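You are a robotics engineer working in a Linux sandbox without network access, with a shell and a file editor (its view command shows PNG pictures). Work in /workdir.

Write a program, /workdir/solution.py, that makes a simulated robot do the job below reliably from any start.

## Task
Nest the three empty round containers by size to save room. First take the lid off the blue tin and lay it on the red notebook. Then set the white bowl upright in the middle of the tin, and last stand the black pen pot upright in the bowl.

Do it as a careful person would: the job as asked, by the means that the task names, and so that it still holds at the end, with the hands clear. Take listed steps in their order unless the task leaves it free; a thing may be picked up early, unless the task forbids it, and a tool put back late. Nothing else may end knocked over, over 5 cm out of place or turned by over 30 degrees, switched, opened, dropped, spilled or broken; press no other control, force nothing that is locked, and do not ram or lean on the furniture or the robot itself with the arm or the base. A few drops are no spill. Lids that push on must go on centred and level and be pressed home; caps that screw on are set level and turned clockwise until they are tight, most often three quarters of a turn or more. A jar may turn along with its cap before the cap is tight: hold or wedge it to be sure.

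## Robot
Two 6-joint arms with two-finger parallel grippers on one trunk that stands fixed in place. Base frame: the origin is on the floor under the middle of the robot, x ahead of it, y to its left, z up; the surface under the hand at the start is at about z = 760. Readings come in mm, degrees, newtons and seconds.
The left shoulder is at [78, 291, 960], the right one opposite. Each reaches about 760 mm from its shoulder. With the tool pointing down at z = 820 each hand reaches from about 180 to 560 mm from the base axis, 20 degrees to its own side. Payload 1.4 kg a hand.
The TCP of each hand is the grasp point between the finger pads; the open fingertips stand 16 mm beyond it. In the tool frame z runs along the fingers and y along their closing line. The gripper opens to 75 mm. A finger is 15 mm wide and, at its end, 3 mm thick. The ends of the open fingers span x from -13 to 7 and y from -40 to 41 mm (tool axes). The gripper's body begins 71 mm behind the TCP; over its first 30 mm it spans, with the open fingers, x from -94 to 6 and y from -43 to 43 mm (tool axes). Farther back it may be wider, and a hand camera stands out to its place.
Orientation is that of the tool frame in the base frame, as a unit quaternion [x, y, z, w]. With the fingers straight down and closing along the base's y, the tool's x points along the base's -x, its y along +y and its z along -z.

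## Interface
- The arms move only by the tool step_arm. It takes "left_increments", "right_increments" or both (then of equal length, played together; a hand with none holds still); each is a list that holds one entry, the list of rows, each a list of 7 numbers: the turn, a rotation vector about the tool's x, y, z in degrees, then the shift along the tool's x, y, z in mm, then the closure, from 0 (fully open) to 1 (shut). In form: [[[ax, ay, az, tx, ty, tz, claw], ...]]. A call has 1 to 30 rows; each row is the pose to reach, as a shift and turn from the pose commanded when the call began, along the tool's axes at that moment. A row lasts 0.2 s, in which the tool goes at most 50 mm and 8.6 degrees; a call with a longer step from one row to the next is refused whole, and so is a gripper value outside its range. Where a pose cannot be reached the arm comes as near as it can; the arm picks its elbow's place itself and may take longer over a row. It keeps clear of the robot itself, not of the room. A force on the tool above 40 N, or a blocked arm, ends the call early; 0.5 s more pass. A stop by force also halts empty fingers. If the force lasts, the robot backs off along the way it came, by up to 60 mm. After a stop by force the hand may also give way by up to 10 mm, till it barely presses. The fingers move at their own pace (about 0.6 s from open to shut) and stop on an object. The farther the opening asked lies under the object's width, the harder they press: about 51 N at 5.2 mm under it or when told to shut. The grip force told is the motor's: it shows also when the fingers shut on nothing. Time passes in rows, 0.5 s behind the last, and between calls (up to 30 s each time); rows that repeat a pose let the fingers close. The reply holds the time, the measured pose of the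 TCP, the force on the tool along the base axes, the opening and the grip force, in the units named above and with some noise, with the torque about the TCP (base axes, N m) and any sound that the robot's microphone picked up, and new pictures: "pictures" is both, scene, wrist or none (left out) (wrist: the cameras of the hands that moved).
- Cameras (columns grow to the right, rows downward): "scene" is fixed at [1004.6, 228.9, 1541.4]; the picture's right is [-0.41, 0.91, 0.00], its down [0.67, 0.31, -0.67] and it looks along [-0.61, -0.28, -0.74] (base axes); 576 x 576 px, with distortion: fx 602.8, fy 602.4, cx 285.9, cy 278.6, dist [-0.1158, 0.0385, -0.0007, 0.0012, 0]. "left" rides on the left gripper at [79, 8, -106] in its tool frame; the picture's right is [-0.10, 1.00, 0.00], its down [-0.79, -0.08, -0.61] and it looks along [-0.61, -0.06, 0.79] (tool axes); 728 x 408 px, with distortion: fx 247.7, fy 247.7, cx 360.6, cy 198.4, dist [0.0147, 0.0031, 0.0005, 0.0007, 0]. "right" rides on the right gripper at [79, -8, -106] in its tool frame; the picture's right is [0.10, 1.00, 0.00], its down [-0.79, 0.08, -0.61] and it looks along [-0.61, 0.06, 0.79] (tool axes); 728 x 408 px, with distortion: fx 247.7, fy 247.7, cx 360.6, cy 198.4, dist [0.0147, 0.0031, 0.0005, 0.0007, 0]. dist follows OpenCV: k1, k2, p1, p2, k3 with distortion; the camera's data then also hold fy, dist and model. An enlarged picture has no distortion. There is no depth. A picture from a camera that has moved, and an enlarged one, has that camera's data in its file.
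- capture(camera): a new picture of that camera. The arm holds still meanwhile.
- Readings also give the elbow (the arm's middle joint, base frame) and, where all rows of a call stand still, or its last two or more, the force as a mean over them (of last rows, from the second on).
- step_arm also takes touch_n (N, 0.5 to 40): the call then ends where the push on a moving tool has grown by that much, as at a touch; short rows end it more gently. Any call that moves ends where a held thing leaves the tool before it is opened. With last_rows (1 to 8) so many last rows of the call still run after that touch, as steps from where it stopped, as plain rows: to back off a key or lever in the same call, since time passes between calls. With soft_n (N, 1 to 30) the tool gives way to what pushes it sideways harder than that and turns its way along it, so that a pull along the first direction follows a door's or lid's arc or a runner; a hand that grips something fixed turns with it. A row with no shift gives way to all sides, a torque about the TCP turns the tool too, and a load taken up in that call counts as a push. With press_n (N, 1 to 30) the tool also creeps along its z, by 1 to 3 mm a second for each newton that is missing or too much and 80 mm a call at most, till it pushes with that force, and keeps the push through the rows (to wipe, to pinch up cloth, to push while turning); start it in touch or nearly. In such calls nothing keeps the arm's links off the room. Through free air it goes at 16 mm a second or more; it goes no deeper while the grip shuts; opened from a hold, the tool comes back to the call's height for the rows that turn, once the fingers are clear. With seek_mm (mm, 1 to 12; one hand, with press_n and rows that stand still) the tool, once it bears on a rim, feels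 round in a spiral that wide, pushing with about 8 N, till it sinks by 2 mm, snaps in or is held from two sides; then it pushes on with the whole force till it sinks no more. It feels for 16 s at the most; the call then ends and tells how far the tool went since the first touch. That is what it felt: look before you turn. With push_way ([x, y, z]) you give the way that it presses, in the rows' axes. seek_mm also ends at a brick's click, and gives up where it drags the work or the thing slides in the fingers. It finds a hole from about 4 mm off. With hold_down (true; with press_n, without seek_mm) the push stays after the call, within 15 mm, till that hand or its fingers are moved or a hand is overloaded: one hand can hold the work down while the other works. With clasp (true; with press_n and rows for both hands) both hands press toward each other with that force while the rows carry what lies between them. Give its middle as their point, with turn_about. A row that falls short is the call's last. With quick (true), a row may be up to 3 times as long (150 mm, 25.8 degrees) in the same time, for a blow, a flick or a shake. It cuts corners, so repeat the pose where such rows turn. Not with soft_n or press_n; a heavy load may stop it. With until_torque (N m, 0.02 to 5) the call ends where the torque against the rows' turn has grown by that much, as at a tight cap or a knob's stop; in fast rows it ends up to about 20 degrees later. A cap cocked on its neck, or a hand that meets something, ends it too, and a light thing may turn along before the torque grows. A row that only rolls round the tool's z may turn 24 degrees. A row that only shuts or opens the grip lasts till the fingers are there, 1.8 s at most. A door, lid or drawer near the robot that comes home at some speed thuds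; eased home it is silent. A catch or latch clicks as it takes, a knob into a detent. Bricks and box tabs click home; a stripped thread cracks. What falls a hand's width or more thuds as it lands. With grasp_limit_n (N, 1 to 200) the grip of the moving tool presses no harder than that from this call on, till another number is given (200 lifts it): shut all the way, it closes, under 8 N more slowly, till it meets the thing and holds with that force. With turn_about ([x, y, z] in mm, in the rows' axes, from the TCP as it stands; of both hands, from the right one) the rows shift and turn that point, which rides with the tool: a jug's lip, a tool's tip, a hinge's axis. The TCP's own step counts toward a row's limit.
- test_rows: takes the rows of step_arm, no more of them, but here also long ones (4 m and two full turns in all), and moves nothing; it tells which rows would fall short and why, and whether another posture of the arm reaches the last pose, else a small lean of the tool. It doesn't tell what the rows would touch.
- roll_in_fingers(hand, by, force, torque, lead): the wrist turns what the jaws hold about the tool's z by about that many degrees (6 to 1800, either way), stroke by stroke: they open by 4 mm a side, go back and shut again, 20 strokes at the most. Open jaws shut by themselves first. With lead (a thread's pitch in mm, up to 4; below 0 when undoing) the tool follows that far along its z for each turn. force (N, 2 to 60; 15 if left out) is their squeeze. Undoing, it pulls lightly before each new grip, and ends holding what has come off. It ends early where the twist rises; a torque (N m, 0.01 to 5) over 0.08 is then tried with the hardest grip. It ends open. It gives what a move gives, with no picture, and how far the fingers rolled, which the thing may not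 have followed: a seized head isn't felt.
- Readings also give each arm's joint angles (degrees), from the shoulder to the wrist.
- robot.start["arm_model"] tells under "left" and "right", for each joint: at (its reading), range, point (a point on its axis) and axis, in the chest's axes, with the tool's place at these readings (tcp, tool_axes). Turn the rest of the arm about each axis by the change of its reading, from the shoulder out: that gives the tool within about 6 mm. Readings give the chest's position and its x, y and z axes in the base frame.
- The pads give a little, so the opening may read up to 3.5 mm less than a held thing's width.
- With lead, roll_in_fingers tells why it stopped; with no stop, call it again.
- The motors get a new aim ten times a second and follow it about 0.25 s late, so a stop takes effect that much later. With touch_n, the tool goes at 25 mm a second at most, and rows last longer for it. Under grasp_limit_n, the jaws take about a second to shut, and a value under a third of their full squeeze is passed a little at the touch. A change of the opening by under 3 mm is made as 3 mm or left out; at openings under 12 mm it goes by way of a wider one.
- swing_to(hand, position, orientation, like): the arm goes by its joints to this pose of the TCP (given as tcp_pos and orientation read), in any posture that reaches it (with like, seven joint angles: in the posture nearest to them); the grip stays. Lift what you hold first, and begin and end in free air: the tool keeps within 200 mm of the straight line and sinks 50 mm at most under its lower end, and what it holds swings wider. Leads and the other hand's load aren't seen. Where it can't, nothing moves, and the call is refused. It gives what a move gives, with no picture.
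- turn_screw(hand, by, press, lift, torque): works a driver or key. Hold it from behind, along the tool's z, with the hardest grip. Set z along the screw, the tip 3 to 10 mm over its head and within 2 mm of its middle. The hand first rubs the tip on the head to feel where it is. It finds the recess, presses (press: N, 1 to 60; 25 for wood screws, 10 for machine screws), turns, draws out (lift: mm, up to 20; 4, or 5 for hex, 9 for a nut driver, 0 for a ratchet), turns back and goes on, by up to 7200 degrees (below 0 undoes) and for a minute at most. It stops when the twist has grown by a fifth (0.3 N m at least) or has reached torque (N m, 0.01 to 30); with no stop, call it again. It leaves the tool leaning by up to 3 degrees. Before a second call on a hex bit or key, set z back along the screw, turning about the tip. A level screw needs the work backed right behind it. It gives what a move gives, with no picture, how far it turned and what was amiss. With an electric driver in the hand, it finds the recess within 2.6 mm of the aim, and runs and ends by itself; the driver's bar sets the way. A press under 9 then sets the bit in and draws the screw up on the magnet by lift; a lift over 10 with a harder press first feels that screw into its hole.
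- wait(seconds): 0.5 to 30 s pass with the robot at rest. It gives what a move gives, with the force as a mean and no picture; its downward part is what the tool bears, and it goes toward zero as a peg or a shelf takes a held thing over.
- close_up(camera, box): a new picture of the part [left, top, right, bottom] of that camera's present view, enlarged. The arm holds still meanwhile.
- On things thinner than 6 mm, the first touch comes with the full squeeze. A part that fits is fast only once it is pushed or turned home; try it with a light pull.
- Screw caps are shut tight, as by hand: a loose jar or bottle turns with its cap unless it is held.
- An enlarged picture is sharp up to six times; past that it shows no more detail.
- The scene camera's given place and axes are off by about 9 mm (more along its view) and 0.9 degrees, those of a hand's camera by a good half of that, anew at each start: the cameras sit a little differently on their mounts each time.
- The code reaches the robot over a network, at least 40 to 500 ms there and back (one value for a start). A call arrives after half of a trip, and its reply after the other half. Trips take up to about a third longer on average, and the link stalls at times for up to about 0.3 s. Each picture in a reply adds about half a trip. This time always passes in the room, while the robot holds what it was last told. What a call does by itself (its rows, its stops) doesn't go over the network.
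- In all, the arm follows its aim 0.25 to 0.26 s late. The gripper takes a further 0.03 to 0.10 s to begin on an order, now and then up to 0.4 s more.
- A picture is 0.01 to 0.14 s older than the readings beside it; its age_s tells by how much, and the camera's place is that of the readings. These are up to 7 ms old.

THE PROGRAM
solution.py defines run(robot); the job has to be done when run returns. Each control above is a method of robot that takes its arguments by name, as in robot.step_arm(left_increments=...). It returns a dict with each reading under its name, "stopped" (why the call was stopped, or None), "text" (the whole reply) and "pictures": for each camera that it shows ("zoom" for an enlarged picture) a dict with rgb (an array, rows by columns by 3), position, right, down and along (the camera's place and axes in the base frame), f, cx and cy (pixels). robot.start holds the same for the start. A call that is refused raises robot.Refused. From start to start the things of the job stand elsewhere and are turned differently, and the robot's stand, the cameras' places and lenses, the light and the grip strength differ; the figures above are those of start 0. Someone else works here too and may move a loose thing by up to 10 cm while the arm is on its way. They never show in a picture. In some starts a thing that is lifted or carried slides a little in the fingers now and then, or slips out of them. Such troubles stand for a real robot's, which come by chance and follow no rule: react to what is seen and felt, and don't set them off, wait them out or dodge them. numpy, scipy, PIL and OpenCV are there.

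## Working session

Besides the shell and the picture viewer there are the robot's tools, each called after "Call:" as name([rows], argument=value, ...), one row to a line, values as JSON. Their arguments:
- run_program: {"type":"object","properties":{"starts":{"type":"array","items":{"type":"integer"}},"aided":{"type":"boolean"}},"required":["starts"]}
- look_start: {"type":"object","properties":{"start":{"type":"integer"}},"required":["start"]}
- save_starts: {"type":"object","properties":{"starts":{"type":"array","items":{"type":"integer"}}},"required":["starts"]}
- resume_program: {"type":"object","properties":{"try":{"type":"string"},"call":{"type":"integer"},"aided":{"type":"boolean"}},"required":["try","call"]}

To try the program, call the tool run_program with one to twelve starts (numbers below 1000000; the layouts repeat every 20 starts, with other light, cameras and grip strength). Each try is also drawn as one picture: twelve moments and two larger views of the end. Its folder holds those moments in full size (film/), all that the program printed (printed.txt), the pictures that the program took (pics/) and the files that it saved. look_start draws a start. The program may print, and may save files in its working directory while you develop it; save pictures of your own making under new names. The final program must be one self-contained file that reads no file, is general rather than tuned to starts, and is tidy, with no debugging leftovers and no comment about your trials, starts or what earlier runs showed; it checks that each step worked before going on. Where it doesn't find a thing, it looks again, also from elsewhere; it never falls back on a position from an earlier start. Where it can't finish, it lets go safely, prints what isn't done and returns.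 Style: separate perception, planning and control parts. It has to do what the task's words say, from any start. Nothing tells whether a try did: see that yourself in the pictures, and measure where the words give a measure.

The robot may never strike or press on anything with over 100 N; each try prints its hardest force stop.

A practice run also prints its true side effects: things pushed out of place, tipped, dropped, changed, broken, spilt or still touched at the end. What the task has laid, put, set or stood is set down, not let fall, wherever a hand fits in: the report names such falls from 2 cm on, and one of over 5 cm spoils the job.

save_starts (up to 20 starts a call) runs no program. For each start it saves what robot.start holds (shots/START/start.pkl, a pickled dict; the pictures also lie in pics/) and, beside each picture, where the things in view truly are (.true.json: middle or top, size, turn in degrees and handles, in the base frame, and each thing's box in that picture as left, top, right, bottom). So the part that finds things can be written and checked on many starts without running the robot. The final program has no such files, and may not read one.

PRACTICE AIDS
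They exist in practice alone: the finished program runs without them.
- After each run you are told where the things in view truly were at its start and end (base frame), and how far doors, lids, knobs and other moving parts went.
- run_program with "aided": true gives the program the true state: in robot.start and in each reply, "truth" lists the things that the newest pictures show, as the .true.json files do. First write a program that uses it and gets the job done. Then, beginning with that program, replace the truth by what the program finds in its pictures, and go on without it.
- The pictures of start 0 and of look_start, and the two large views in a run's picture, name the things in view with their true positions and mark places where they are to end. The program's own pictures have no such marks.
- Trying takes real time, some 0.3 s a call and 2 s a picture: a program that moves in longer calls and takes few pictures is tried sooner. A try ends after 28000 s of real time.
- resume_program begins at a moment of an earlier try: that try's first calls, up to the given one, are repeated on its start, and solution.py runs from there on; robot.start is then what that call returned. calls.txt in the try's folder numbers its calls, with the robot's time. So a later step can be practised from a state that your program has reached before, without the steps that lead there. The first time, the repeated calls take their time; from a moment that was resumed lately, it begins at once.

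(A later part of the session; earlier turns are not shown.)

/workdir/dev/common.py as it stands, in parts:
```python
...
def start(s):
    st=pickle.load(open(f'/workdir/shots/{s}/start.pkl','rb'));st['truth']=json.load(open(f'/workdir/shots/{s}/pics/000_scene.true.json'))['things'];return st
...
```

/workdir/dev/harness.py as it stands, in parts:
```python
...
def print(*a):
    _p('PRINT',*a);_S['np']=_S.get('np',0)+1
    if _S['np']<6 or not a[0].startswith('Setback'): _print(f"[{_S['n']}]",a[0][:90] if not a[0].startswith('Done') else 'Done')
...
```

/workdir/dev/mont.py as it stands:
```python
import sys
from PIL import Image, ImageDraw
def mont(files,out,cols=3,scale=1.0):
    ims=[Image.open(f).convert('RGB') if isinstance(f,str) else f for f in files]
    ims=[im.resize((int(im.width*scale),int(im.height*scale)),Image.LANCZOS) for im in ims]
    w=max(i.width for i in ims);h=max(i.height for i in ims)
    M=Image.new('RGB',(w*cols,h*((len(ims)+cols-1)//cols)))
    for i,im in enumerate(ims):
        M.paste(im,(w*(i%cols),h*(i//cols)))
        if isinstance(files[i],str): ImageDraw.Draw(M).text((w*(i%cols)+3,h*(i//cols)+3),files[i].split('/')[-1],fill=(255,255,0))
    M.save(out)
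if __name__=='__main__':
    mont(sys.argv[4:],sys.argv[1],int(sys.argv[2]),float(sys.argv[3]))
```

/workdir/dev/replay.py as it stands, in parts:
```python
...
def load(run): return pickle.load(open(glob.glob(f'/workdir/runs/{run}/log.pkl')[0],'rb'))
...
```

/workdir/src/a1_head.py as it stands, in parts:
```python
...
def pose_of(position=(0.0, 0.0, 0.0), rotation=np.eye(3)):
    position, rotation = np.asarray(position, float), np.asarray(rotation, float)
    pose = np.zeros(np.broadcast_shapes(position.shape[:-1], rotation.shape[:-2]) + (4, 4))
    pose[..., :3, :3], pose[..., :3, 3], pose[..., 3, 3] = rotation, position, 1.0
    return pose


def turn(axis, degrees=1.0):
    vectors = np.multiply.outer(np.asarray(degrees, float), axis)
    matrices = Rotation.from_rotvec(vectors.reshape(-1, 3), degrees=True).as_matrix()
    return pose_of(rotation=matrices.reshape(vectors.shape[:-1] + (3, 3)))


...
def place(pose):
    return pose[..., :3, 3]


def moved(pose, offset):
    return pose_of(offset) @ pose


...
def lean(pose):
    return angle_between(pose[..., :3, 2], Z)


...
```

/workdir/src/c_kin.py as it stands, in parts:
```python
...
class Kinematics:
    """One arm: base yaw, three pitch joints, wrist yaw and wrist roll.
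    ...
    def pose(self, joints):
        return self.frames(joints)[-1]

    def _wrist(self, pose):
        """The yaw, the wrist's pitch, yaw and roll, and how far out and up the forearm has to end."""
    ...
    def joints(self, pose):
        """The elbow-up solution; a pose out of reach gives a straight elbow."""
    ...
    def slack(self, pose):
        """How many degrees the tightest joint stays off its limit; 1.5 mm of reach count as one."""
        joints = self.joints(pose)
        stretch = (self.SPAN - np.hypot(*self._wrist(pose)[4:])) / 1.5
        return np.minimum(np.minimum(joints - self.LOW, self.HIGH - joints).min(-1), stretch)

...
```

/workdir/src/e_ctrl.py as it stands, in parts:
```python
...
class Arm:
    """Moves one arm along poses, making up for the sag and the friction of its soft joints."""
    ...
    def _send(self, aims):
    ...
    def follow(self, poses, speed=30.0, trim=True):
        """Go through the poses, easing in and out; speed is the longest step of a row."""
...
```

```bash
cd /workdir; cat src/b_z_eyes.py dev/harness.py dev/build.sh dev/replay.py dev/t15.py
```

```text
class Eyes:
    """Takes the pictures and keeps track of where the things are."""

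    STANDING, LOOSE, UNSURE = (8.0, 3.0, 1.0), (9.0, 9.0, 4.0), (14.0, 14.0, 3.5)
    PALM = np.array([(x, y, z) for x in (7.0, -94.0) for y in (-50.0, 50.0) for z in (-65.0, -100.0)])

    def __init__(self, robot, arms):
        self.robot, self.arms = robot, arms
        self.poses, self.mounts = {}, {}
        self.correction, self.levelled = np.eye(4), False
        for arm in arms.values():
            self._calibrate(arm, robot.start["pictures"][arm.hand])

    def _calibrate(self, arm, picture):
        """Learn from the fingertips how the hand's camera sits on its mount."""
        sighting = fit_fingers(View(picture), arm.reading, arm.width)
        if sighting.support > 0.8:
            self.mounts[arm.hand] = inverse(arm.reading) @ sighting.pose

    def wrist(self, arm):
        picture = self.robot.capture(camera=arm.hand)["pictures"][arm.hand]
        if arm.hand not in self.mounts and arm.width > 35.0:
            self._calibrate(arm, picture)
        view = View(picture, arm.pose @ inverse(arm.reading @ self.mounts.get(arm.hand, np.eye(4))))
        for part in (*both_fingers(np.vstack([FINGER_EDGE, FINGER_BASE]), arm.width), self.PALM):
            view.hide_hull(transform(arm.pose, part), 7)
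        view.things = self.poses
        return view

    def _scene_camera(self):
        return View(self.robot.start["pictures"]["scene"], self.correction)

    def scene(self, around=None, border=30.0):
        """The scene camera's view, enlarged around the points if there are any."""
        if around is None:
            picture = self.robot.capture(camera="scene")["pictures"]["scene"]
        else:
            picture = self.robot.close_up(camera="scene", box=self._scene_camera().box(around, border))["pictures"]["zoom"]
        view = View(picture, self.correction)
        for arm in self.arms.values():
            view.hide_balls(*arm_balls(arm.kinematics, arm.pose))
        view.things = self.poses
        return view

    def looks(self, thing):
        """The shape to look for: while the lid is on the tin, the two show one outline."""
        seated = LID not in self.poses or length(place(self.poses[LID]) - place(self.poses[TIN]) - LID_SEAT * Z) < 5.0
        return SEATED_LID if seated and thing in (LID, TIN) else thing

    def _known(self, shape):
        return self.poses.get(LID if shape is SEATED_LID else shape)

    def _note(self, shape, pose):
        if shape is SEATED_LID:
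            self.poses[TIN] = pose @ pose_of(-LID_SEAT * Z)
        self.poses[LID if shape is SEATED_LID else shape] = pose

    def _level(self, shapes):
        """Correct the scene camera's pose by the things that it shows standing on the table."""
        standing = {shape: self._known(shape) for shape in shapes if lean(self._known(shape)) < 5.0}
        self.correction, self.levelled = levelling(self._scene_camera(), standing), True
        for shape in shapes:
            sighting = Sighting(self.correction @ self._known(shape))
            self._note(shape, stood_on(standing_height(shape), self._scene_camera(), shape, sighting, 1.0).pose)

    def _see(self, shape, guess, spread, view=None, leeway=1.0):
        """The shape near the guess, in the view or else in an enlarged one of the scene."""
        view = view or self.scene(shape.surface(guess))
        sighting = locate(view, shape, guess, spread)
        if not sighting or lean(sighting.pose) > shape.most_lean + 12.0 or not has_its_colour(view, shape, sighting.pose):
            return Sighting(guess)
        if not self.levelled:
            return sighting
        on_seat = is_over_its_seat(shape, sighting.pose, self.poses)
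        floor = place(self.poses[SEATS[shape]])[2] + SEAT_HEIGHTS[shape] if on_seat else standing_height(shape)
        return stood_on(floor, view, shape, sighting, leeway)

    def _leaning(self, shape):
        """The likeliest pose of the shape if it leans on something near where it was last."""
        middle = shape.middle(self.poses[shape]) * (1.0, 1.0, 0.0)
        view = self.scene(np.array([middle + (TABLE_Z + 45.0) * Z]), 190.0)
        attitudes = [moved(pose, 15.0 * Z) for pose in postures(shape, np.arange(0.0, shape.most_lean + 1.0, 15.0))]
        sightings = [fit(view, shape, guess, guess, (20.0, 20.0, 10.0), 20.0)
                     for guess in search_table(view, shape, attitudes, middle, (0.0, 0.0, 0.0), 10)]
        sightings = [sighting for sighting in sightings if lean(sighting.pose) < shape.most_lean + 12.0]
        return [sighting.pose for sighting in sorted(sightings, key=lambda sighting: sighting.merit)[-2:]]

    def confirm(self, shape, spread=LOOSE, view=None):
        """Whether the scene camera shows the shape standing where it was."""
        if shape is NOTEBOOK or self._known(shape) is None:
            return False
        sighting = self._see(shape, self._known(shape), spread, view)
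        if sighting.stands:
            self._note(shape, sighting.pose)
        return sighting.stands

    def search(self, shape, view, enlarge=True):
        """Whether the shape is anywhere on the table; enlarge takes a closer look at each guess."""
        if shape is NOTEBOOK:
            pose = locate_notebook(view, self.poses.get(NOTEBOOK))
        else:
            guesses = search_table(view, shape, postures(shape, [0.0]))
            if shape in self.poses and shape.most_lean == 90.0:
                guesses += search_table(view, shape, postures(shape, [90.0]), count=4)
            if shape in self.poses and shape.most_lean > 0.0 and enlarge:
                guesses += [self.poses[shape]] + self._leaning(shape)
            sightings = [self._see(shape, guess, self.UNSURE, *(() if enlarge else (view, 3.0))) for guess in guesses]
            best = max(sightings, key=lambda sighting: sighting.merit, default=None)
            pose = best.pose if best else None
        if pose is not None:
            self._note(shape, pose)
        return pose is not None

    def survey(self, things):
        """Look for the things, first where they were; returns the shapes that the scene camera doesn't show."""
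        shapes = list(dict.fromkeys(self.looks(thing) for thing in things if thing is not NOTEBOOK))
        missing = [shape for shape in shapes if not self.confirm(shape)]
        view = self.scene()
        missing = [shape for shape in missing if not self.search(shape, view)]
        if not self.levelled:
            self._level([shape for shape in shapes if shape not in missing])
            view = self.scene()
        return missing + [NOTEBOOK] * (not self.search(NOTEBOOK, view))


# ---- development harness (not part of the final program) ----
import pickle, time, traceback, zlib
np.set_printoptions(precision=1, suppress=True, linewidth=200)
_LOG=[];_OUT=open('trace.txt','w');_S={'n':0,'truth':{},'t0':time.time(),'clock':0}
_NAMES={'lid':'lid','tin':'notions tin','bowl':'button bowl','pen pot':'pen pot','notebook':'notebook'}
def _p(*a): _OUT.write(f"[{_S['n']} {_S['clock']:.0f}s] "+' '.join(str(x) for x in a)+'\n');_OUT.flush()
_print=print
def print(*a):
    _p('PRINT',*a);_S['np']=_S.get('np',0)+1
    if _S['np']<6 or not a[0].startswith('Setback'): _print(f"[{_S['n']}]",a[0][:90] if not a[0].startswith('Done') else 'Done')
def _tr(name):
    o=_S['truth'].get(_NAMES.get(name))
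    if not o: return ''
    return f"T {np.array(o['centre'])} foot {o['foot_top_z'][0]} tilt {o.get('tilt')}"
class _Robot:
    def __init__(s,r): s.r=r;s.start=r.start;s.Refused=r.Refused;s._t(r.start)
    def _t(s,rep):
        for o in rep.get('truth') or []:
            if 'foot_top_z' in o: _S['truth'][o['name']]=o
        if 'clock' in rep: _S['clock']=rep['clock']
    def __getattr__(s,k):
        f=getattr(s.r,k)
        def g(**kw):
            _S['n']+=1
            try: rep=f(**kw)
            except s.r.Refused as e: _p('REFUSED',k,e);raise
            s._t(rep)
            if rep.get('stopped'): _p('STOPPED',k,rep['stopped'],'|',rep['text'][-300:].replace('\n',' '))
            if 'sound' in rep.get('text','').lower(): _p('SOUND',[l for l in rep['text'].split('\n') if 'sound' in l.lower()])
            if k in('capture','close_up'): _S['pic']=(_S['n'],kw['camera'],k)
            if k=='step_arm':
                h='left' if 'left_increments' in kw else 'right'
                _LOG.append(('step',_S['n'],kw,{a:b for a,b in rep.items() if a not in('pictures','text')}))
            return rep
        return g
_View=View.__init__
def _vi(self,picture,correction=np.eye(4)):
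    _View(self,picture,correction);self.tag=_S.get('pic');self.args=(picture,correction)
View.__init__=_vi
_locate=locate;_seen={}
def locate(view,thing,expected,spread,*a,**k):
    t=time.time();g=_locate(view,thing,expected,spread,*a,**k)
    if thing.name=='fingers':
        _p('  fingers',f'{g.support:.2f}',place(inverse(expected)@g.pose));return g
    if 1:
        pic={a:b for a,b in view.args[0].items() if a!='rgb'};key=id(view.args[0]['rgb']),view.tag
        if key not in _seen: _seen[key]=cv2.imencode('.png',np.ascontiguousarray(view.args[0]['rgb']))[1]
        _LOG.append(('locate',_S['n'],dict(png=_seen[key],pic=pic,corr=view.args[1],free=zlib.compress(view.free.tobytes()),things={t.name:p for t,p in view.things.items()},
            name='seated' if thing is SEATED_LID else thing.name,expected=expected,spread=spread,res=(g.pose,g.seen,g.support,g.score,bool(g)),truth=dict(_S['truth']),tag=view.tag)))
    _p('  locate',view.tag and view.tag[1],'seated' if thing is SEATED_LID else thing.name,'OK' if g else 'FAIL',place(g.pose),f'lean {lean(g.pose):.1f} d',thing.middle(g.pose)-thing.middle(expected),
       f'dt {angle_between(g.pose[:3,2],expected[:3,2]):.1f} seen {g.seen:.2f} sup {g.support:.2f} sc {g.score:.2f} {time.time()-t:.1f}s',_tr(thing.name))
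    return g
def _wrap(cls,name,after=None):
    f=getattr(cls,name)
    def g(self,*a,**k):
        if after is None: _p(name,*[x.name for x in a if isinstance(x,Thing)])
        r=f(self,*a,**k)
        if after: _p(' ',name,after(self,r,*a))
        return r
    setattr(cls,name,g)
for _n in ('pick_up','set_down','put_aside','look_around','give_up'): _wrap(Job,_n)
_wrap(Arm,'set_fingers',lambda s,r,*a:f'{a} width {s.width}')
_wrap(Arm,'learn',lambda s,r,*a:f'{s.hand} err {s.kinematics.error}')
_wrap(Arm,'settle',lambda s,r,*a:f'{place(s.pose)} miss {place(s.pose)-place(a[0])} {turn_vector(inverse(a[0])@s.pose)} slack {s.kinematics.slack(a[0]):.0f} trim {s.trim}')
_wrap(Arm,'unload',lambda s,r,*a:f'{place(s.pose)}')
_wrap(Planner,'grasps',lambda s,r,*a:[(g.hand,round(float(g.cost),1),round(float(180-lean(g.tool)))) for g in r[:3]])
_wrap(Eyes,'search',lambda s,r,*a:f'{a[0].name} {r}')
_wrap(Eyes,'survey',lambda s,r,*a:str([t.name for t in r])+' '.join(f'{t.name} {place(p)} {lean(p):.1f};' for t,p in s.poses.items()))
_run=run
def run(robot):
    try: _run(_Robot(robot))
    except BaseException: _p(traceback.format_exc());_print(traceback.format_exc()[-600:])
    finally:
        pickle.dump(_LOG,open('log.pkl','wb'));_print('calls',_S['n'],'clock',_S['clock'],'real',int(time.time()-_S['t0']))
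#!/bin/bash
cd /workdir; cat src/[a-f]*.py > solution.py
if [ "$1" != final ]; then cat dev/harness.py >> solution.py; fi
python3 -m py_compile solution.py && wc -l solution.py; rm -rf __pycache__
from common import *
import zlib
THINGS={'lid':LID,'seated':SEATED_LID,'tin':TIN,'bowl':BOWL,'pen pot':POT,'notebook':NOTEBOOK}
def load(run): return pickle.load(open(glob.glob(f'/workdir/runs/{run}/log.pkl')[0],'rb'))
def view_of(d):
    pic=dict(d['pic']);pic['rgb']=cv2.imdecode(d['png'],1)
    v=View(pic,d['corr']);v.free=np.frombuffer(zlib.decompress(d['free']),np.uint8).reshape(v.free.shape).copy()
    v.things={THINGS[k]:p for k,p in d['things'].items()};return v
def locates(log): return [(e[1],e[2]) for e in log if e[0]=='locate']
def steps(log): return [e[1:] for e in log if e[0]=='step']
from replay import *
import os
rows=[]
for run in sorted(glob.glob('/workdir/runs/'+sys.argv[1]+'*')):
    run=os.path.basename(run);s=int(run.split('start')[1]);log=load(run);st=start(s%20)
    if s in(2,5): continue
    for hand in HANDS:
        k=Kinematics(hand,st);aim=toolpose(st,hand);prev=k.joints(aim)
        for n,kw,rep in steps(log):
            if hand+'_increments' not in kw: continue
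            R=np.array(kw[hand+'_increments'][0]);r=R[-1];a0=k.joints(aim);aim=aim@pose_of(r[3:6])@turn(r[:3])
            q=k.joints(toolpose(rep,hand));a=k.joints(aim)
            if r[6]<1: rows.append((s,n,len(R),a-prev,a-q,a0-prev,q))
            if s==7 and 55<=n<=62: print(n,len(R),'pre',(a-prev).round(2),'post',(a-q).round(2),'q',q.round(1))
            prev=q
            if rep['stopped']: break
pre=np.array([r[3] for r in rows]);post=np.array([r[4] for r in rows]);N=np.array([r[2] for r in rows])
small=np.abs(pre).max(1)<3
im=np.full((800,1200,3),255,np.uint8)
for j in range(6):
    ox,oy=200+400*(j%3),200+400*(j//3)
    for t in(-1,0,1): cv2.line(im,(ox-190,oy+t*100),(ox+190,oy+t*100),(200,200,200));cv2.line(im,(ox+t*60,oy-190),(ox+t*60,oy+190),(200,200,200))
    for p,o,sm in zip(pre[:,j],post[:,j],small): cv2.circle(im,(int(ox+60*np.clip(p,-3-np.random.rand()*.2,3+np.random.rand()*.2)),int(oy-100*o)),2,(0,0,255) if sm else (255,0,0),-1)
    cv2.putText(im,f'joint {j}',(ox-190,oy-170),0,.6,(0,0,0))
cv2.imwrite('/tmp/a.png',im)
```

```bash
cd /workdir/dev; python3 t15.py 008 | cut -c1-220; grep -h settle ../runs/008_start{0,3,4,6,8,9,11}/trace.txt | cut -c1-170 | head -80
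```

```text
55 10 pre [ 0.5  6.3 -2.8 -3.2 -1.   0.8] post [ 0.2  0.7 -0.3 -0.5 -0.5  0.5] q [ 23.2  67.5  40.6  37.2 -20.2  50.7]
57 4 pre [ 0.3  0.7 -0.3 -1.   0.2  0.9] post [ 0.2  0.2  0.8 -0.8  0.1  0.2] q [ 23.3  68.   39.5  37.  -20.2  51.3]
58 4 pre [ 0.2 -1.4  2.8 -1.   0.5 -0.8] post [ 0.1 -1.   0.5 -0.2  0.4 -0.1] q [ 23.4  67.6  41.8  36.2 -20.1  50.7]
59 5 pre [-0.1 -1.1 -1.6  1.   0.5  0.9] post [-0.  -0.9 -0.6  0.2  0.3  0.1] q [ 23.3  67.5  40.8  37.  -20.   51.5]
60 3 pre [ 0.1 -0.5 -0.8 -0.7 -0.1 -1. ] post [ 0.1 -0.7  0.1 -0.4 -0.  -0.5] q [ 23.2  67.6  39.9  36.7 -20.   50.9]
61 4 pre [ 0.3 -0.8  1.6 -0.2 -0.4 -0.2] post [ 0.1 -0.8 -0.2  0.2 -0.2 -0.1] q [ 23.4  67.5  41.8  36.3 -20.1  50.8]
62 4 pre [ 0.1 -0.8 -0.2  0.2 -0.2 -0.1] post [ 0.1 -0.8 -0.1 -0.  -0.2 -0.1] q [ 23.4  67.6  41.6  36.5 -20.1  50.8]
[14 22s]   settle [478.9 -30.  873.1] miss [-0.3  0.5 -0.5] [0.1 0.2 0.2] slack 33
[17 26s]   settle [479.4 -31.8 832.8] miss [-0.9 -0.3 -1.2] [ 0.1 -0.   0. ] slack 39
[19 28s]   settle [480.9 -30.9 833.5] miss [ 0.6  0.6 -0.5] [-0.2 -0.2 -0. ] slack 39
[21 32s]   settle [480.7 -31.3 854.7] miss [-0.4  0.5 -4.7] [-0.   0.9 -0. ] slack 35
[28 41s]   settle [ 288.2 -143.5  833.9] miss [ 0.8  0.8 -1.4] [-0.1  0.2 -0.3] slack 49
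[29 42s]   settle [ 288.2 -144.9  837.1] miss [ 0.9 -0.6  0.8] [-0.  -0.  -0.1] slack 49
[37 51s]   settle [ 288.  -146.5  820.4] miss [ 0.4 -2.5  0.8] [-0.  -0.4 -0.4] slack 51
[56 82s]   settle [560.6 153.3 864.6] miss [-0.8 -0.6  0.2] [0.6 0.  0.1] slack 40
[58 86s]   settle [572.1 156.8 826.1] miss [ 0.2 -0.6  0. ] [-0.3 -0.1  0. ] slack 45
[60 88s]   settle [572.2 156.7 825.7] miss [ 0.4 -0.8 -0.3] [-0.2 -0.  -0.1] slack 44
[64 95s]   settle [570.5 157.7 848.4] miss [-2.6  0.4 -3. ] [ 0.7  0.2 -0. ] slack 40
[71 106s]   settle [412.2 -29.7 857.9] miss [-0.2 -0.3 -0.3] [-0.1 -0.   0.1] slack 48
[74 110s]   settle [412.7 -29.8 842.6] miss [ 0.6 -0.5  1.3] [-0.2 -0.1 -0.1] slack 51
[95 144s]   settle [ 756.2 -116.4  891.6] miss [ 0.7  0.6 -0.5] [-0.2 -0.2  0.1] slack 31
[101 153s]   settle [ 759.3 -117.   852.1] miss [ 0.1 -0.5 -2.6] [-0.1 -0.1  0.2] slack 32
[104 157s]   settle [ 759.4 -116.9  854.6] miss [ 0.2 -0.4 -0.1] [0.3 0.  0.1] slack 33
[107 163s]   settle [ 760.4 -117.4  882.8] miss [0.4 0.2 2.4] [ 0.2  0.2 -0.1] slack 32
[114 174s]   settle [512.8 -62.6 901. ] miss [-0.2  0.2  0.3] [ 0.1 -0.   0.1] slack 51
[117 178s]   settle [512.2 -63.3 883.5] miss [-0.6 -0.2 -0.5] [-0.   0.3  0. ] slack 50
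[12 17s]   settle [ 394.3 -112.3  874.3] miss [-0.8 -1.5  1. ] [ 0.   0.1 -0.3] slack 35
[14 20s]   settle [ 394.1 -110.8  832.6] miss [-1.6 -0.1 -0.7] [-0.2 -0.1 -0.1] slack 43
[16 22s]   settle [ 395.3 -110.6  832.8] miss [-0.4  0.2 -0.5] [0.  0.  0.3] slack 42
[18 25s]   settle [ 394.9 -111.   855.4] miss [-1.1 -0.4 -3.2] [ 0.6  0.6 -0.1] slack 37
[26 35s]   settle [ 286.7 -333.6  836.6] miss [-0.3  0.1  0.7] [-0.1  0.2 -0.2] slack 37
[30 37s]   settle [ 286.6 -332.6  819. ] miss [-0.3  0.9 -0.1] [-0.1  0.3  0.1] slack 35
[49 60s]   settle [502.9 125.6 864.5] miss [-0.5  0.1  0.1] [0.4 0.  0.4] slack 45
[67 86s]   settle [532.4  78.6 860.8] miss [-0.9  1.2 -3.7] [0.2 0.1 0.3] slack 37
[71 91s]   settle [545.2  78.4 825. ] miss [ 0.9  0.2 -1. ] [-0.1  0.2  0.4] slack 39
[77 98s]   settle [544.3  78.  824.7] miss [ 0.  -0.2 -1.3] [-0.2  0.1  0.3] slack 39
[80 103s]   settle [542.9  75.6 848.2] miss [-2.6 -1.8 -2.7] [ 0.9 -0.  -0.6] slack 36
[87 112s]   settle [334.7 -80.5 901.8] miss [-0.5 -0.8  0.4] [-0.1  0.2  0.2] slack 40
[92 119s]   settle [334.5 -81.1 855.8] miss [-0.7 -1.6  0.1] [-0.  -0.4 -0. ] slack 49
[98 125s]   settle [336.  -79.4 841.2] miss [0.8 0.3 1. ] [-0.1  0.  -0.2] slack 51
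[120 156s]   settle [ 643.5 -169.4  899.1] miss [1.1 1.2 4.8] [-0.1 -0.3 -0.1] slack 32
[126 164s]   settle [ 645.3 -169.6  858.1] miss [0.6 0.  2.9] [-0.  -0.4 -0.2] slack 36
[132 172s]   settle [ 647.  -170.1  858.7] miss [ 2.2 -0.5  3.5] [ 0.1 -0.4  0.1] slack 35
[135 177s]   settle [ 648.3 -170.6  884.1] miss [ 0.3 -0.6 -0.9] [ 0.1  0.1 -0. ] slack 30
[142 187s]   settle [368.5 -91.2 904.3] miss [-0.1 -0.6 -0.7] [0.4 0.1 0.2] slack 49
[147 192s]   settle [367.8 -89.6 888.4] miss [0.7 1.3 0.3] [-0.2 -0.4  0.1] slack 46
[15 28s]   settle [471.3 -34.1 872.1] miss [-1.2 -1.  -1.5] [0.  0.3 0.2] slack 43
[18 33s]   settle [473.8 -31.8 833.3] miss [ 0.1  0.6 -0.6] [-0.2  0.  -0.3] slack 50
[20 36s]   settle [473.2 -32.5 834.3] miss [-0.5 -0.1  0.3] [0.1 0.2 0.2] slack 50
[23 42s]   settle [472.3 -32.9 857.8] miss [-0.7  0.3 -1. ] [-0.2  0.2 -0.2] slack 45
[30 53s]   settle [ 393.9 -273.7  837.1] miss [-1.1 -1.5  0.3] [0.1 0.3 0.2] slack 49
[34 60s]   settle [ 395.9 -272.1  835.8] miss [ 0.8  0.1 -0. ] [ 0.2 -0.3 -0.3] slack 49
[38 64s]   settle [ 395.2 -272.1  820.4] miss [-0.   0.4  1.2] [-0.3 -0.1 -0.1] slack 47
[56 97s]   settle [608.8 163.5 866.3] miss [0.1 0.3 1.5] [-0.   0.  -0.2] slack 28
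[73 129s]   settle [590.7 187.6 860.6] miss [-0.6  0.1 -3.9] [-0.   0.1  0.2] slack 31
[77 136s]   settle [600.8 181.5 826.2] miss [0.4 0.1 0.2] [-0.3  0.   0.2] slack 30
[83 146s]   settle [602.5 181.  831.7] miss [ 2.1 -0.4  5.7] [ 0.3  0.2 -0.1] slack 29
[86 153s]   settle [595.9 184.  857.6] miss [-4.   2.6  0.3] [-1.4  0.1  0.7] slack 24
[92 163s]   settle [455.5  39.7 901.5] miss [1.1 0.4 0.8] [-0.4 -0.2 -0. ] slack 37
[95 169s]   settle [454.3  38.6 863.4] miss [ 0.2 -0.6  0.9] [-0.   0.   0.2] slack 44
[98 173s]   settle [454.5  40.  844.9] miss [ 0.3  0.2 -0.2] [-0.2  0.  -0.2] slack 48
[115 206s]   settle [ 650.  -144.1  894.2] miss [-0.2  0.7 -0. ] [-0.4 -0.   0.1] slack 25
[118 212s]   settle [ 652.8 -143.6  854.6] miss [ 0.3 -0.1 -0.6] [ 0.3  0.2 -0.1] slack 29
[124 221s]   settle [ 655.3 -143.7  860.5] miss [ 2.8 -0.2  5.3] [ 0.3 -0.6 -0. ] slack 29
[128 230s]   settle [ 655.2 -144.   884.2] miss [-1.4  0.  -2.4] [-0.1  0.2  0. ] slack 23
[136 245s]   settle [445.7  -9.3 906.1] miss [ 0.1 -0.1 -1.2] [-0.1  0.1  0.1] slack 70
[140 252s]   settle [444.6 -10.2 889.5] miss [ 0.7 -0.7 -0.8] [ 0.  0. -0.] slack 71
[12 23s]   settle [467.6 -39.6 874.4] miss [-1.9  0.2  0.8] [ 0.1 -0.  -0.7] slack 43
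[14 26s]   settle [470.9 -39.1 834.7] miss [-0.1  0.7  0.7] [-0.2  0.4  0.2] slack 52
[20 34s]   settle [471.5 -38.7 835.7] miss [0.5 1.2 1.8] [-0.3 -0.1  0.1] slack 53
[23 40s]   settle [471.8 -38.8 860.9] miss [-0.2  0.1  0.4] [ 0.2  0.4 -0.2] slack 48
[31 52s]   settle [ 286.9 -340.6  830.7] miss [ 0.7 -0.6  1. ] [-0.   0.1  0.5] slack 26
[32 54s]   settle [ 286.  -340.2  836.8] miss [-0.3 -0.2  0.7] [ 0.3 -0.3  0. ] slack 27
[36 57s]   settle [ 286.  -339.9  818. ] miss [-0.6  0.2 -1.3] [-0.1  0.1  0.2] slack 25
[58 90s]   settle [557.  186.4 862.3] miss [-0.5  0.3 -2.1] [-0.  -0.1 -0.1] slack 38
[64 100s]   settle [568.7 190.1 825.9] miss [ 0.8  0.5 -0.2] [-0.3  0.3 -0. ] slack 42
[70 108s]   settle [568.8 189.6 827.8] miss [ 0.8 -0.   1.7] [-0.1 -0.  -0.3] slack 41
[74 116s]   settle [568.8 188.6 851.4] miss [-0.7 -0.1 -0.3] [ 0.4  0.2 -0.1] slack 37
[80 126s]   settle [402.7 -39.4 909.6] miss [-0.3 -1.  -0.7] [ 0.2 -0.3 -0. ] slack 31
[83 131s]   settle [402.8 -38.4 860.4] miss [-0.2 -0.1  1. ] [0.3 0.1 0.1] slack 41
[87 136s]   settle [403.5 -37.9 843.6] miss [ 0.6 -0.3  1.1] [-0.2 -0.2 -0.2] slack 45
[105 168s]   settle [ 715.1 -149.6  894.9] miss [0.  1.6 1.1] [-0.5 -0.1 -0.2] slack 22
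[111 179s]   settle [ 715.3 -152.3  851.3] miss [-2.8 -1.1 -3.9] [ 0.4  0.6 -0.1] slack 23
[114 183s]   settle [ 718.7 -152.4  854.5] miss [ 0.5 -1.1 -0.7] [ 0.2 -0.3 -0.1] slack 23
[116 187s]   settle [ 714.2 -152.8  878. ] miss [-4.5 -0.5 -1.4] [ 0.1  1.1 -0.5] slack 20
[122 196s]   settle [484.3 -77.4 945.5] miss [ 0.5 -0.6 -0.2] [ 0.4  0.1 -0. ] slack 63
[125 202s]   settle [483.8 -77.8 901.1] miss [ 0.2 -0.9 -0.3] [0.2 0.1 0. ] slack 57
```

```bash
cd /workdir; mkdir -p dev/v3; cp src/* dev/v3/; cat > dev/ex4.py <<'EOF'

import pickle
def run(robot):
    kin=Kinematics('left',robot.start);arm=Arm(robot,kin);rng=np.random.default_rng(1);out={}
    F=Arm.FRICTION
    def go(qs): arm._send([arm.nominal.pose(q) for q in qs])
    base=pose_of((590,170,950),(turn(Z,25)@turn(Y,-30)@turn(Y,180))[:3,:3])
    arm.follow(base,30); q0=kin.joints(base)
    # staircase on each pitch joint
    for j in (1,2,3):
        go([q0-2*np.eye(6)[j]*s for s in np.linspace(0,1,6)]+[q0-2*np.eye(6)[j]*s for s in np.linspace(1,.5,6)])
        rec=[]
        for a in list(np.arange(-1,1.01,.2))+list(np.arange(.8,-1.5,-.2)):
            go([q0+a*np.eye(6)[j]]);rec.append((a,arm.joints-q0))
        out['stair',j]=rec
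    for name in ('ramp','runup','dither'):
        rec=[]
        for t in range(10):
            tgt=moved(base,rng.normal(0,3,3))@turn(rng.normal(0,.5,3));q=kin.joints(tgt)
            before=arm.joints.copy()
            e=(1-np.cos(np.pi*np.arange(1,9)/8))/2
            a0=arm.nominal.joints(arm.aim)
            if name=='ramp':
                a=q+np.sign(q-before)*F;go([a0+(a-a0)*s for s in e])
            if name=='runup':
                d=np.array([0,1,1,-1,0,0.]);w=np.where(d!=0,d,np.sign(q-before))
                b=q-d*(0.8+F);a=q+w*F
                go([a0+(b-a0)*s for s in e[1::2]]+[b]+[b+(a-b)*s for s in e])
            if name=='dither':
                go([q+F*(-1)**k*2.2*(1-k/13) for k in range(14)])
            rec.append((q-before,arm.joints-q,place(arm.pose)-place(tgt)))
        out[name]=rec
    pickle.dump(out,open('ex.pkl','wb'))
EOF
cat src/a1_head.py src/c_kin.py src/e_ctrl.py dev/ex4.py > solution.py
```

```text
(no output)
```

Call:
run_program(starts=[7,4], aided=true)

```text
start 7: the program ran to its end; ended at 201 s after 103 calls; force stops 0; side effects: none; picture: runs/009_start7/film.png
truly, at the start (base frame, mm): notions tin middle [476.0, -108.0, 785.0], turned -135.0 degrees; notebook middle [318.0, -326.0, 767.0], turned -35.0 degrees; button bowl middle [687.0, -11.0, 794.0], turned 48.0 degrees; pen pot middle [718.0, -257.0, 809.0], turned -51.0 degrees; button bowl top [687.0, -11.0, 768.0], turned 48.0 degrees; lid middle [476.0, -108.0, 813.0], turned -135.0 degrees
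truly, at the end (base frame, mm): notions tin middle [476.0, -108.0, 785.0], turned -135.0 degrees; notebook middle [318.0, -326.0, 767.0], turned -35.0 degrees; button bowl middle [687.0, -11.0, 794.0], turned 48.0 degrees; pen pot middle [718.0, -257.0, 809.0], turned -51.0 degrees; button bowl top [687.0, -11.0, 768.0], turned 48.0 degrees; lid middle [476.0, -108.0, 813.0], turned -135.0 degrees

start 4: the program ran to its end; ended at 204 s after 103 calls; force stops 0; side effects: none; picture: runs/009_start4/film.png
truly, at the start (base frame, mm): notions tin middle [476.0, -37.0, 785.0], turned -135.0 degrees; notebook middle [395.0, -277.0, 767.0], turned -15.0 degrees; button bowl middle [686.0, 182.0, 794.0], turned -158.0 degrees; pen pot middle [674.0, -183.0, 809.0], turned 138.0 degrees; button bowl top [686.0, 182.0, 768.0], turned -158.0 degrees; clear ruler middle [321.0, -596.0, 762.0], turned 121.0 degrees; lid middle [476.0, -37.0, 813.0], turned -135.0 degrees; pattern paper middle [393.0, -646.0, 760.0], its own corners [[226.0, -368.0, 762.0], [199.0, -902.0, 761.0], [557.0, -923.0, 768.0], [582.0, -389.0, 764.0]], 100% lying open
truly, at the end (base frame, mm): notions tin middle [476.0, -37.0, 785.0], turned -135.0 degrees; notebook middle [395.0, -277.0, 767.0], turned -15.0 degrees; button bowl middle [686.0, 182.0, 794.0], turned -158.0 degrees; pen pot middle [674.0, -183.0, 809.0], turned 138.0 degrees; button bowl top [686.0, 182.0, 768.0], turned -158.0 degrees; lid middle [476.0, -37.0, 813.0], turned -135.0 degrees; clear ruler middle [321.0, -596.0, 762.0], turned 121.0 degrees; pattern paper middle [393.0, -646.0, 760.0], its own corners [[226.0, -368.0, 762.0], [199.0, -902.0, 761.0], [557.0, -923.0, 768.0],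 [582.0, -389.0, 764.0]], 100% lying open; measurement slip middle [912.0, -57.0, 760.0], its own corners [[821.0, -56.0, 760.0], [882.0, -142.0, 760.0], [1003.0, -57.0, 760.0], [943.0, 29.0, 760.0]], 100% lying open
```

```bash
cd /workdir; python3 - <<'EOF'
import pickle,numpy as np
np.set_printoptions(precision=2,suppress=True,linewidth=200)
for s in (7,4):
    o=pickle.load(open(f'runs/009_start{s}/ex.pkl','rb'))
    for j in (1,2,3):
        print(s,'joint',j,'aim',np.array([a for a,q in o['stair',j]]).round(1) if j==1 and s==7 else '');print('   q ',np.array([q[j] for a,q in o['stair',j]]))
    for n in ('ramp','runup','dither'):
        m=np.array([r[1] for r in o[n]]);p=np.array([r[2] for r in o[n]])
        print(s,n,'mean',m.mean(0),'sd',m.std(0),'pos mean',p.mean(0),'sd',p.std(0))
EOF
```

```text
7 joint 1 aim [-1.  -0.8 -0.6 -0.4 -0.2 -0.   0.2  0.4  0.6  0.8  1.   0.8  0.6  0.4  0.2  0.  -0.2 -0.4 -0.6 -0.8 -1.  -1.2 -1.4]
   q  [-1.48 -1.55  0.4  -0.58 -0.23 -0.44  1.85  1.34  0.63  0.9   1.73  1.68  1.86  1.03  1.67 -0.1   1.85 -0.5   0.3  -0.38 -0.03  0.26 -2.37]
7 joint 2 aim 
   q  [-0.36  0.31  0.16 -2.38 -0.84  2.03 -2.76 -0.08  2.05  1.5   3.65  0.69 -1.79 -1.02 -4.27 -3.52 -1.36 -1.77 -4.66 -0.5  -1.6  -1.35 -3.7 ]
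7 joint 3 aim 
   q  [-0.93 -0.71 -1.99  2.08 -0.65  0.61 -0.67  0.36  0.82  1.05  1.37  2.27  3.33  3.48  4.26  3.12  0.8   2.01  0.45 -0.22  0.99 -0.38 -0.81]
7 ramp mean [ 0.05 -0.53  1.56 -0.73 -0.15  0.08] sd [0.11 1.31 2.23 1.13 0.18 0.1 ] pos mean [-0.8   0.37 -2.54] sd [1.09 0.59 3.67]
7 runup mean [-0.   -0.39  1.99 -1.09 -0.04 -0.02] sd [0.06 1.47 3.18 1.68 0.11 0.11] pos mean [-0.5  -0.03 -5.61] sd [0.81 0.6  3.21]
7 dither mean [-0.01 -0.04  0.33 -0.19 -0.06 -0.04] sd [0.06 0.97 2.68 1.27 0.1  0.05] pos mean [-0.32 -0.26 -1.21] sd [1.71 0.6  5.24]
4 joint 1 aim 
   q  [-1.54 -1.57  0.12 -0.56 -1.06  2.83  1.13  0.37  0.44  0.08  1.18  2.29  0.47  0.85  0.04  0.63  0.15 -1.52 -1.1  -1.83 -1.46 -0.95 -2.47]
4 joint 2 aim 
   q  [ 1.72  2.2   2.2  -0.42  1.67  1.47  0.75  3.63 -0.26  2.22  2.69  2.14  3.49  1.43  2.18  0.2   2.77 -0.85  0.78 -1.45 -0.37 -2.5   0.07]
4 joint 3 aim 
   q  [-1.2  -1.72 -0.92 -0.16  0.44 -0.34  1.   -0.24 -0.32 -0.83  3.35  2.17  0.27  0.93 -0.82 -0.14 -1.86  0.17 -1.2  -1.96 -1.25 -2.2  -2.06]
4 ramp mean [ 0.03 -0.78  2.35 -1.12 -0.04  0.05] sd [0.08 1.66 3.08 1.66 0.11 0.15] pos mean [-1.08  0.54 -3.82] sd [1.04 0.73 2.45]
4 runup mean [ 0.05 -1.05  2.95 -1.71 -0.09  0.  ] sd [0.06 1.06 2.43 1.27 0.13 0.15] pos mean [-0.34  0.32 -3.93] sd [0.52 0.58 2.58]
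4 dither mean [ 0.08  0.03 -0.05  0.03 -0.01 -0.05] sd [0.04 1.01 1.74 0.98 0.07 0.05] pos mean [-0.01  0.71 -0.15] sd [0.68 0.28 3.25]
```

```bash
cd /workdir; ls runs/009_start7; sed -n 1,8p runs/009_start7/calls.txt | cut -c1-400; cd dev; python3 - <<'EOF'
from common import *
st=start(7);k=Kinematics('left',st)
base=pose_of((590,170,950),(turn(Z,25)@turn(Y,-30)@turn(Y,180))[:3,:3])
print(k.joints(base),k.slack(base),k._wrist(base)[4:])
EOF
```

```text
calls.txt
ex.pkl
film
film.png
pics
printed.txt
solution.py
1 5.0 s step_arm
2 8.4 s step_arm
3 9.6 s step_arm
4 10.8 s step_arm
5 12.1 s step_arm
6 13.3 s step_arm
7 14.4 s step_arm
8 15.6 s step_arm
[-17.   58.4  25.5  72.9  19.5 -37.9] 0.3164528934229717 (np.float64(461.9692308855997), np.float64(224.2603056133322))
```

```bash
cd /workdir; sed -i 's/base=pose_of((590,170,950),(turn(Z,25)@turn(Y,-30)@turn(Y,180))\[:3,:3\])/base=kin.pose([-10,50,55,45,10,-20]);print(place(base))/' dev/ex4.py
sed -i "s/rec.append((a,arm.joints-q0))/rec.append((a,arm.joints-q0,arm.reply['left_joint angles'],place(arm.pose)-place(arm.aim)))/" dev/ex4.py
cat src/a1_head.py src/c_kin.py src/e_ctrl.py dev/ex4.py > solution.py; cd dev; python3 - <<'EOF'
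from common import *
st=start(7);k=Kinematics('left',st)
b=k.pose([-10,50,55,45,10,-20]);print(place(b),k.slack(b),lean(b))
EOF
```

```text
[613.  216.8 895.1] 20.54206374313507 148.5250511108145
```

Call:
run_program(starts=[7], aided=true)

```text
start 7: the program ran to its end; ended at 200 s after 103 calls; force stops 0; side effects: none; picture: runs/010_start7/film.png
truly, at the start (base frame, mm): notions tin middle [476.0, -108.0, 785.0], turned -135.0 degrees; notebook middle [318.0, -326.0, 767.0], turned -35.0 degrees; button bowl middle [687.0, -11.0, 794.0], turned 48.0 degrees; pen pot middle [718.0, -257.0, 809.0], turned -51.0 degrees; button bowl top [687.0, -11.0, 768.0], turned 48.0 degrees; lid middle [476.0, -108.0, 813.0], turned -135.0 degrees
truly, at the end (base frame, mm): notions tin middle [476.0, -108.0, 785.0], turned -135.0 degrees; notebook middle [318.0, -326.0, 767.0], turned -35.0 degrees; button bowl middle [687.0, -11.0, 794.0], turned 48.0 degrees; pen pot middle [718.0, -257.0, 809.0], turned -51.0 degrees; button bowl top [687.0, -11.0, 768.0], turned 48.0 degrees; lid middle [476.0, -108.0, 813.0], turned -135.0 degrees
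[612.98030413 216.81302491 895.14390695]
```

```bash
cd /workdir; cat > dev/t16.py <<'EOF'
import pickle,numpy as np,sys,glob
np.set_printoptions(precision=2,suppress=True,linewidth=200)
for f in sorted(glob.glob(f'/workdir/runs/{sys.argv[1]}*/ex.pkl')):
    o=pickle.load(open(f,'rb'));print(f)
    for j in (1,2,3):
        if ('stair',j) not in o: continue
        print('joint',j,'aim',np.array([r[0] for r in o['stair',j]]).round(1) if j==1 else '')
        for k in (1,2,3): print('   q',k,np.array([r[1][k] for r in o['stair',j]]))
    for n in o:
        if not isinstance(n,str): continue
        m=np.array([r[1] for r in o[n]]);p=np.array([r[2] for r in o[n]])
        print(n,'mean',m.mean(0),'sd',m.std(0),'pos mean',p.mean(0),'sd',p.std(0))
EOF
python3 dev/t16.py 010
```

```text
/workdir/runs/010_start7/ex.pkl
joint 1 aim [-1.  -0.8 -0.6 -0.4 -0.2 -0.   0.2  0.4  0.6  0.8  1.   0.8  0.6  0.4  0.2  0.  -0.2 -0.4 -0.6 -0.8 -1.  -1.2 -1.4]
   q 1 [-1.03 -1.11 -1.07 -1.22 -1.03 -1.03 -0.62 -0.3  -0.27  0.1   0.11  0.32  0.28  0.2   0.24  0.22  0.34  0.06  0.17  0.17  0.12 -0.14  0.05]
   q 2 [-0.23 -0.09 -0.12  1.05  0.67  0.7   0.58  0.19  0.28  0.21  0.18  0.07 -0.12  0.02 -0.01 -0.21 -0.37  0.01 -0.16 -0.37 -0.35 -0.06 -0.41]
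   q 3 [ 0.49  0.32  0.2  -0.73 -0.24 -0.28 -0.22  0.06 -0.2  -0.08 -0.05  0.07  0.28 -0.01  0.11  0.32  0.23 -0.11  0.07  0.38  0.18  0.04  0.44]
joint 2 aim 
   q 1 [ 0.01 -0.02 -0.02 -0.03  0.05 -0.02  0.13  0.07  0.08 -0.05 -0.02 -0.06  0.18  0.03  0.06  0.12  0.13  0.22  0.21  0.    0.1   0.15  0.19]
   q 2 [-0.65 -0.24 -0.07 -0.06 -0.25  0.04  0.24  0.62  0.86  1.33  1.61  1.53 -0.08  0.13 -0.49 -0.49 -1.27 -1.34 -1.3  -0.93 -1.01 -1.88 -1.99]
   q 3 [-0.42 -0.47 -0.55 -0.43  0.21 -0.04 -0.04 -0.1  -0.24 -0.54 -0.6  -0.38  0.46  0.21  0.41  0.48  0.88  0.72  0.68 -0.13  0.01  0.47  0.64]
joint 3 aim 
   q 1 [0.17 0.07 0.1  0.1  0.13 0.04 0.02 0.11 0.01 0.2  0.16 0.14 0.13 0.23 0.01 0.17 0.2  0.27 0.15 0.24 0.11 0.14 0.22]
   q 2 [-0.36  0.03  0.01 -0.01 -0.18 -0.32 -0.29 -0.43  0.26 -0.22 -0.08 -0.04 -0.67 -0.89 -0.86 -1.04 -1.07 -0.59 -0.71 -0.81  0.24 -0.01 -0.85]
   q 3 [-0.96 -1.13 -0.79 -0.76 -0.25  0.12  0.11  0.29  0.06  0.85  0.76  0.7   1.11  1.23  0.82  0.85  0.85  0.02 -0.03 -0.01 -1.42 -1.16 -0.67]
ramp mean [ 0.    0.33 -0.26  0.15 -0.08  0.16] sd [0.1  0.45 0.47 0.41 0.12 0.11] pos mean [ 0.07 -0.12 -1.74] sd [0.49 0.89 3.17]
runup mean [ 0.02  0.03  0.11 -0.16 -0.03 -0.02] sd [0.06 0.12 0.13 0.17 0.13 0.1 ] pos mean [ 0.18  0.04 -0.65] sd [0.61 0.54 0.97]
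dither mean [ 0.01  0.28 -0.22  0.17 -0.04 -0.  ] sd [0.09 0.19 0.45 0.29 0.11 0.07] pos mean [-0.12  0.03 -1.62] sd [0.87 0.87 2.85]
```

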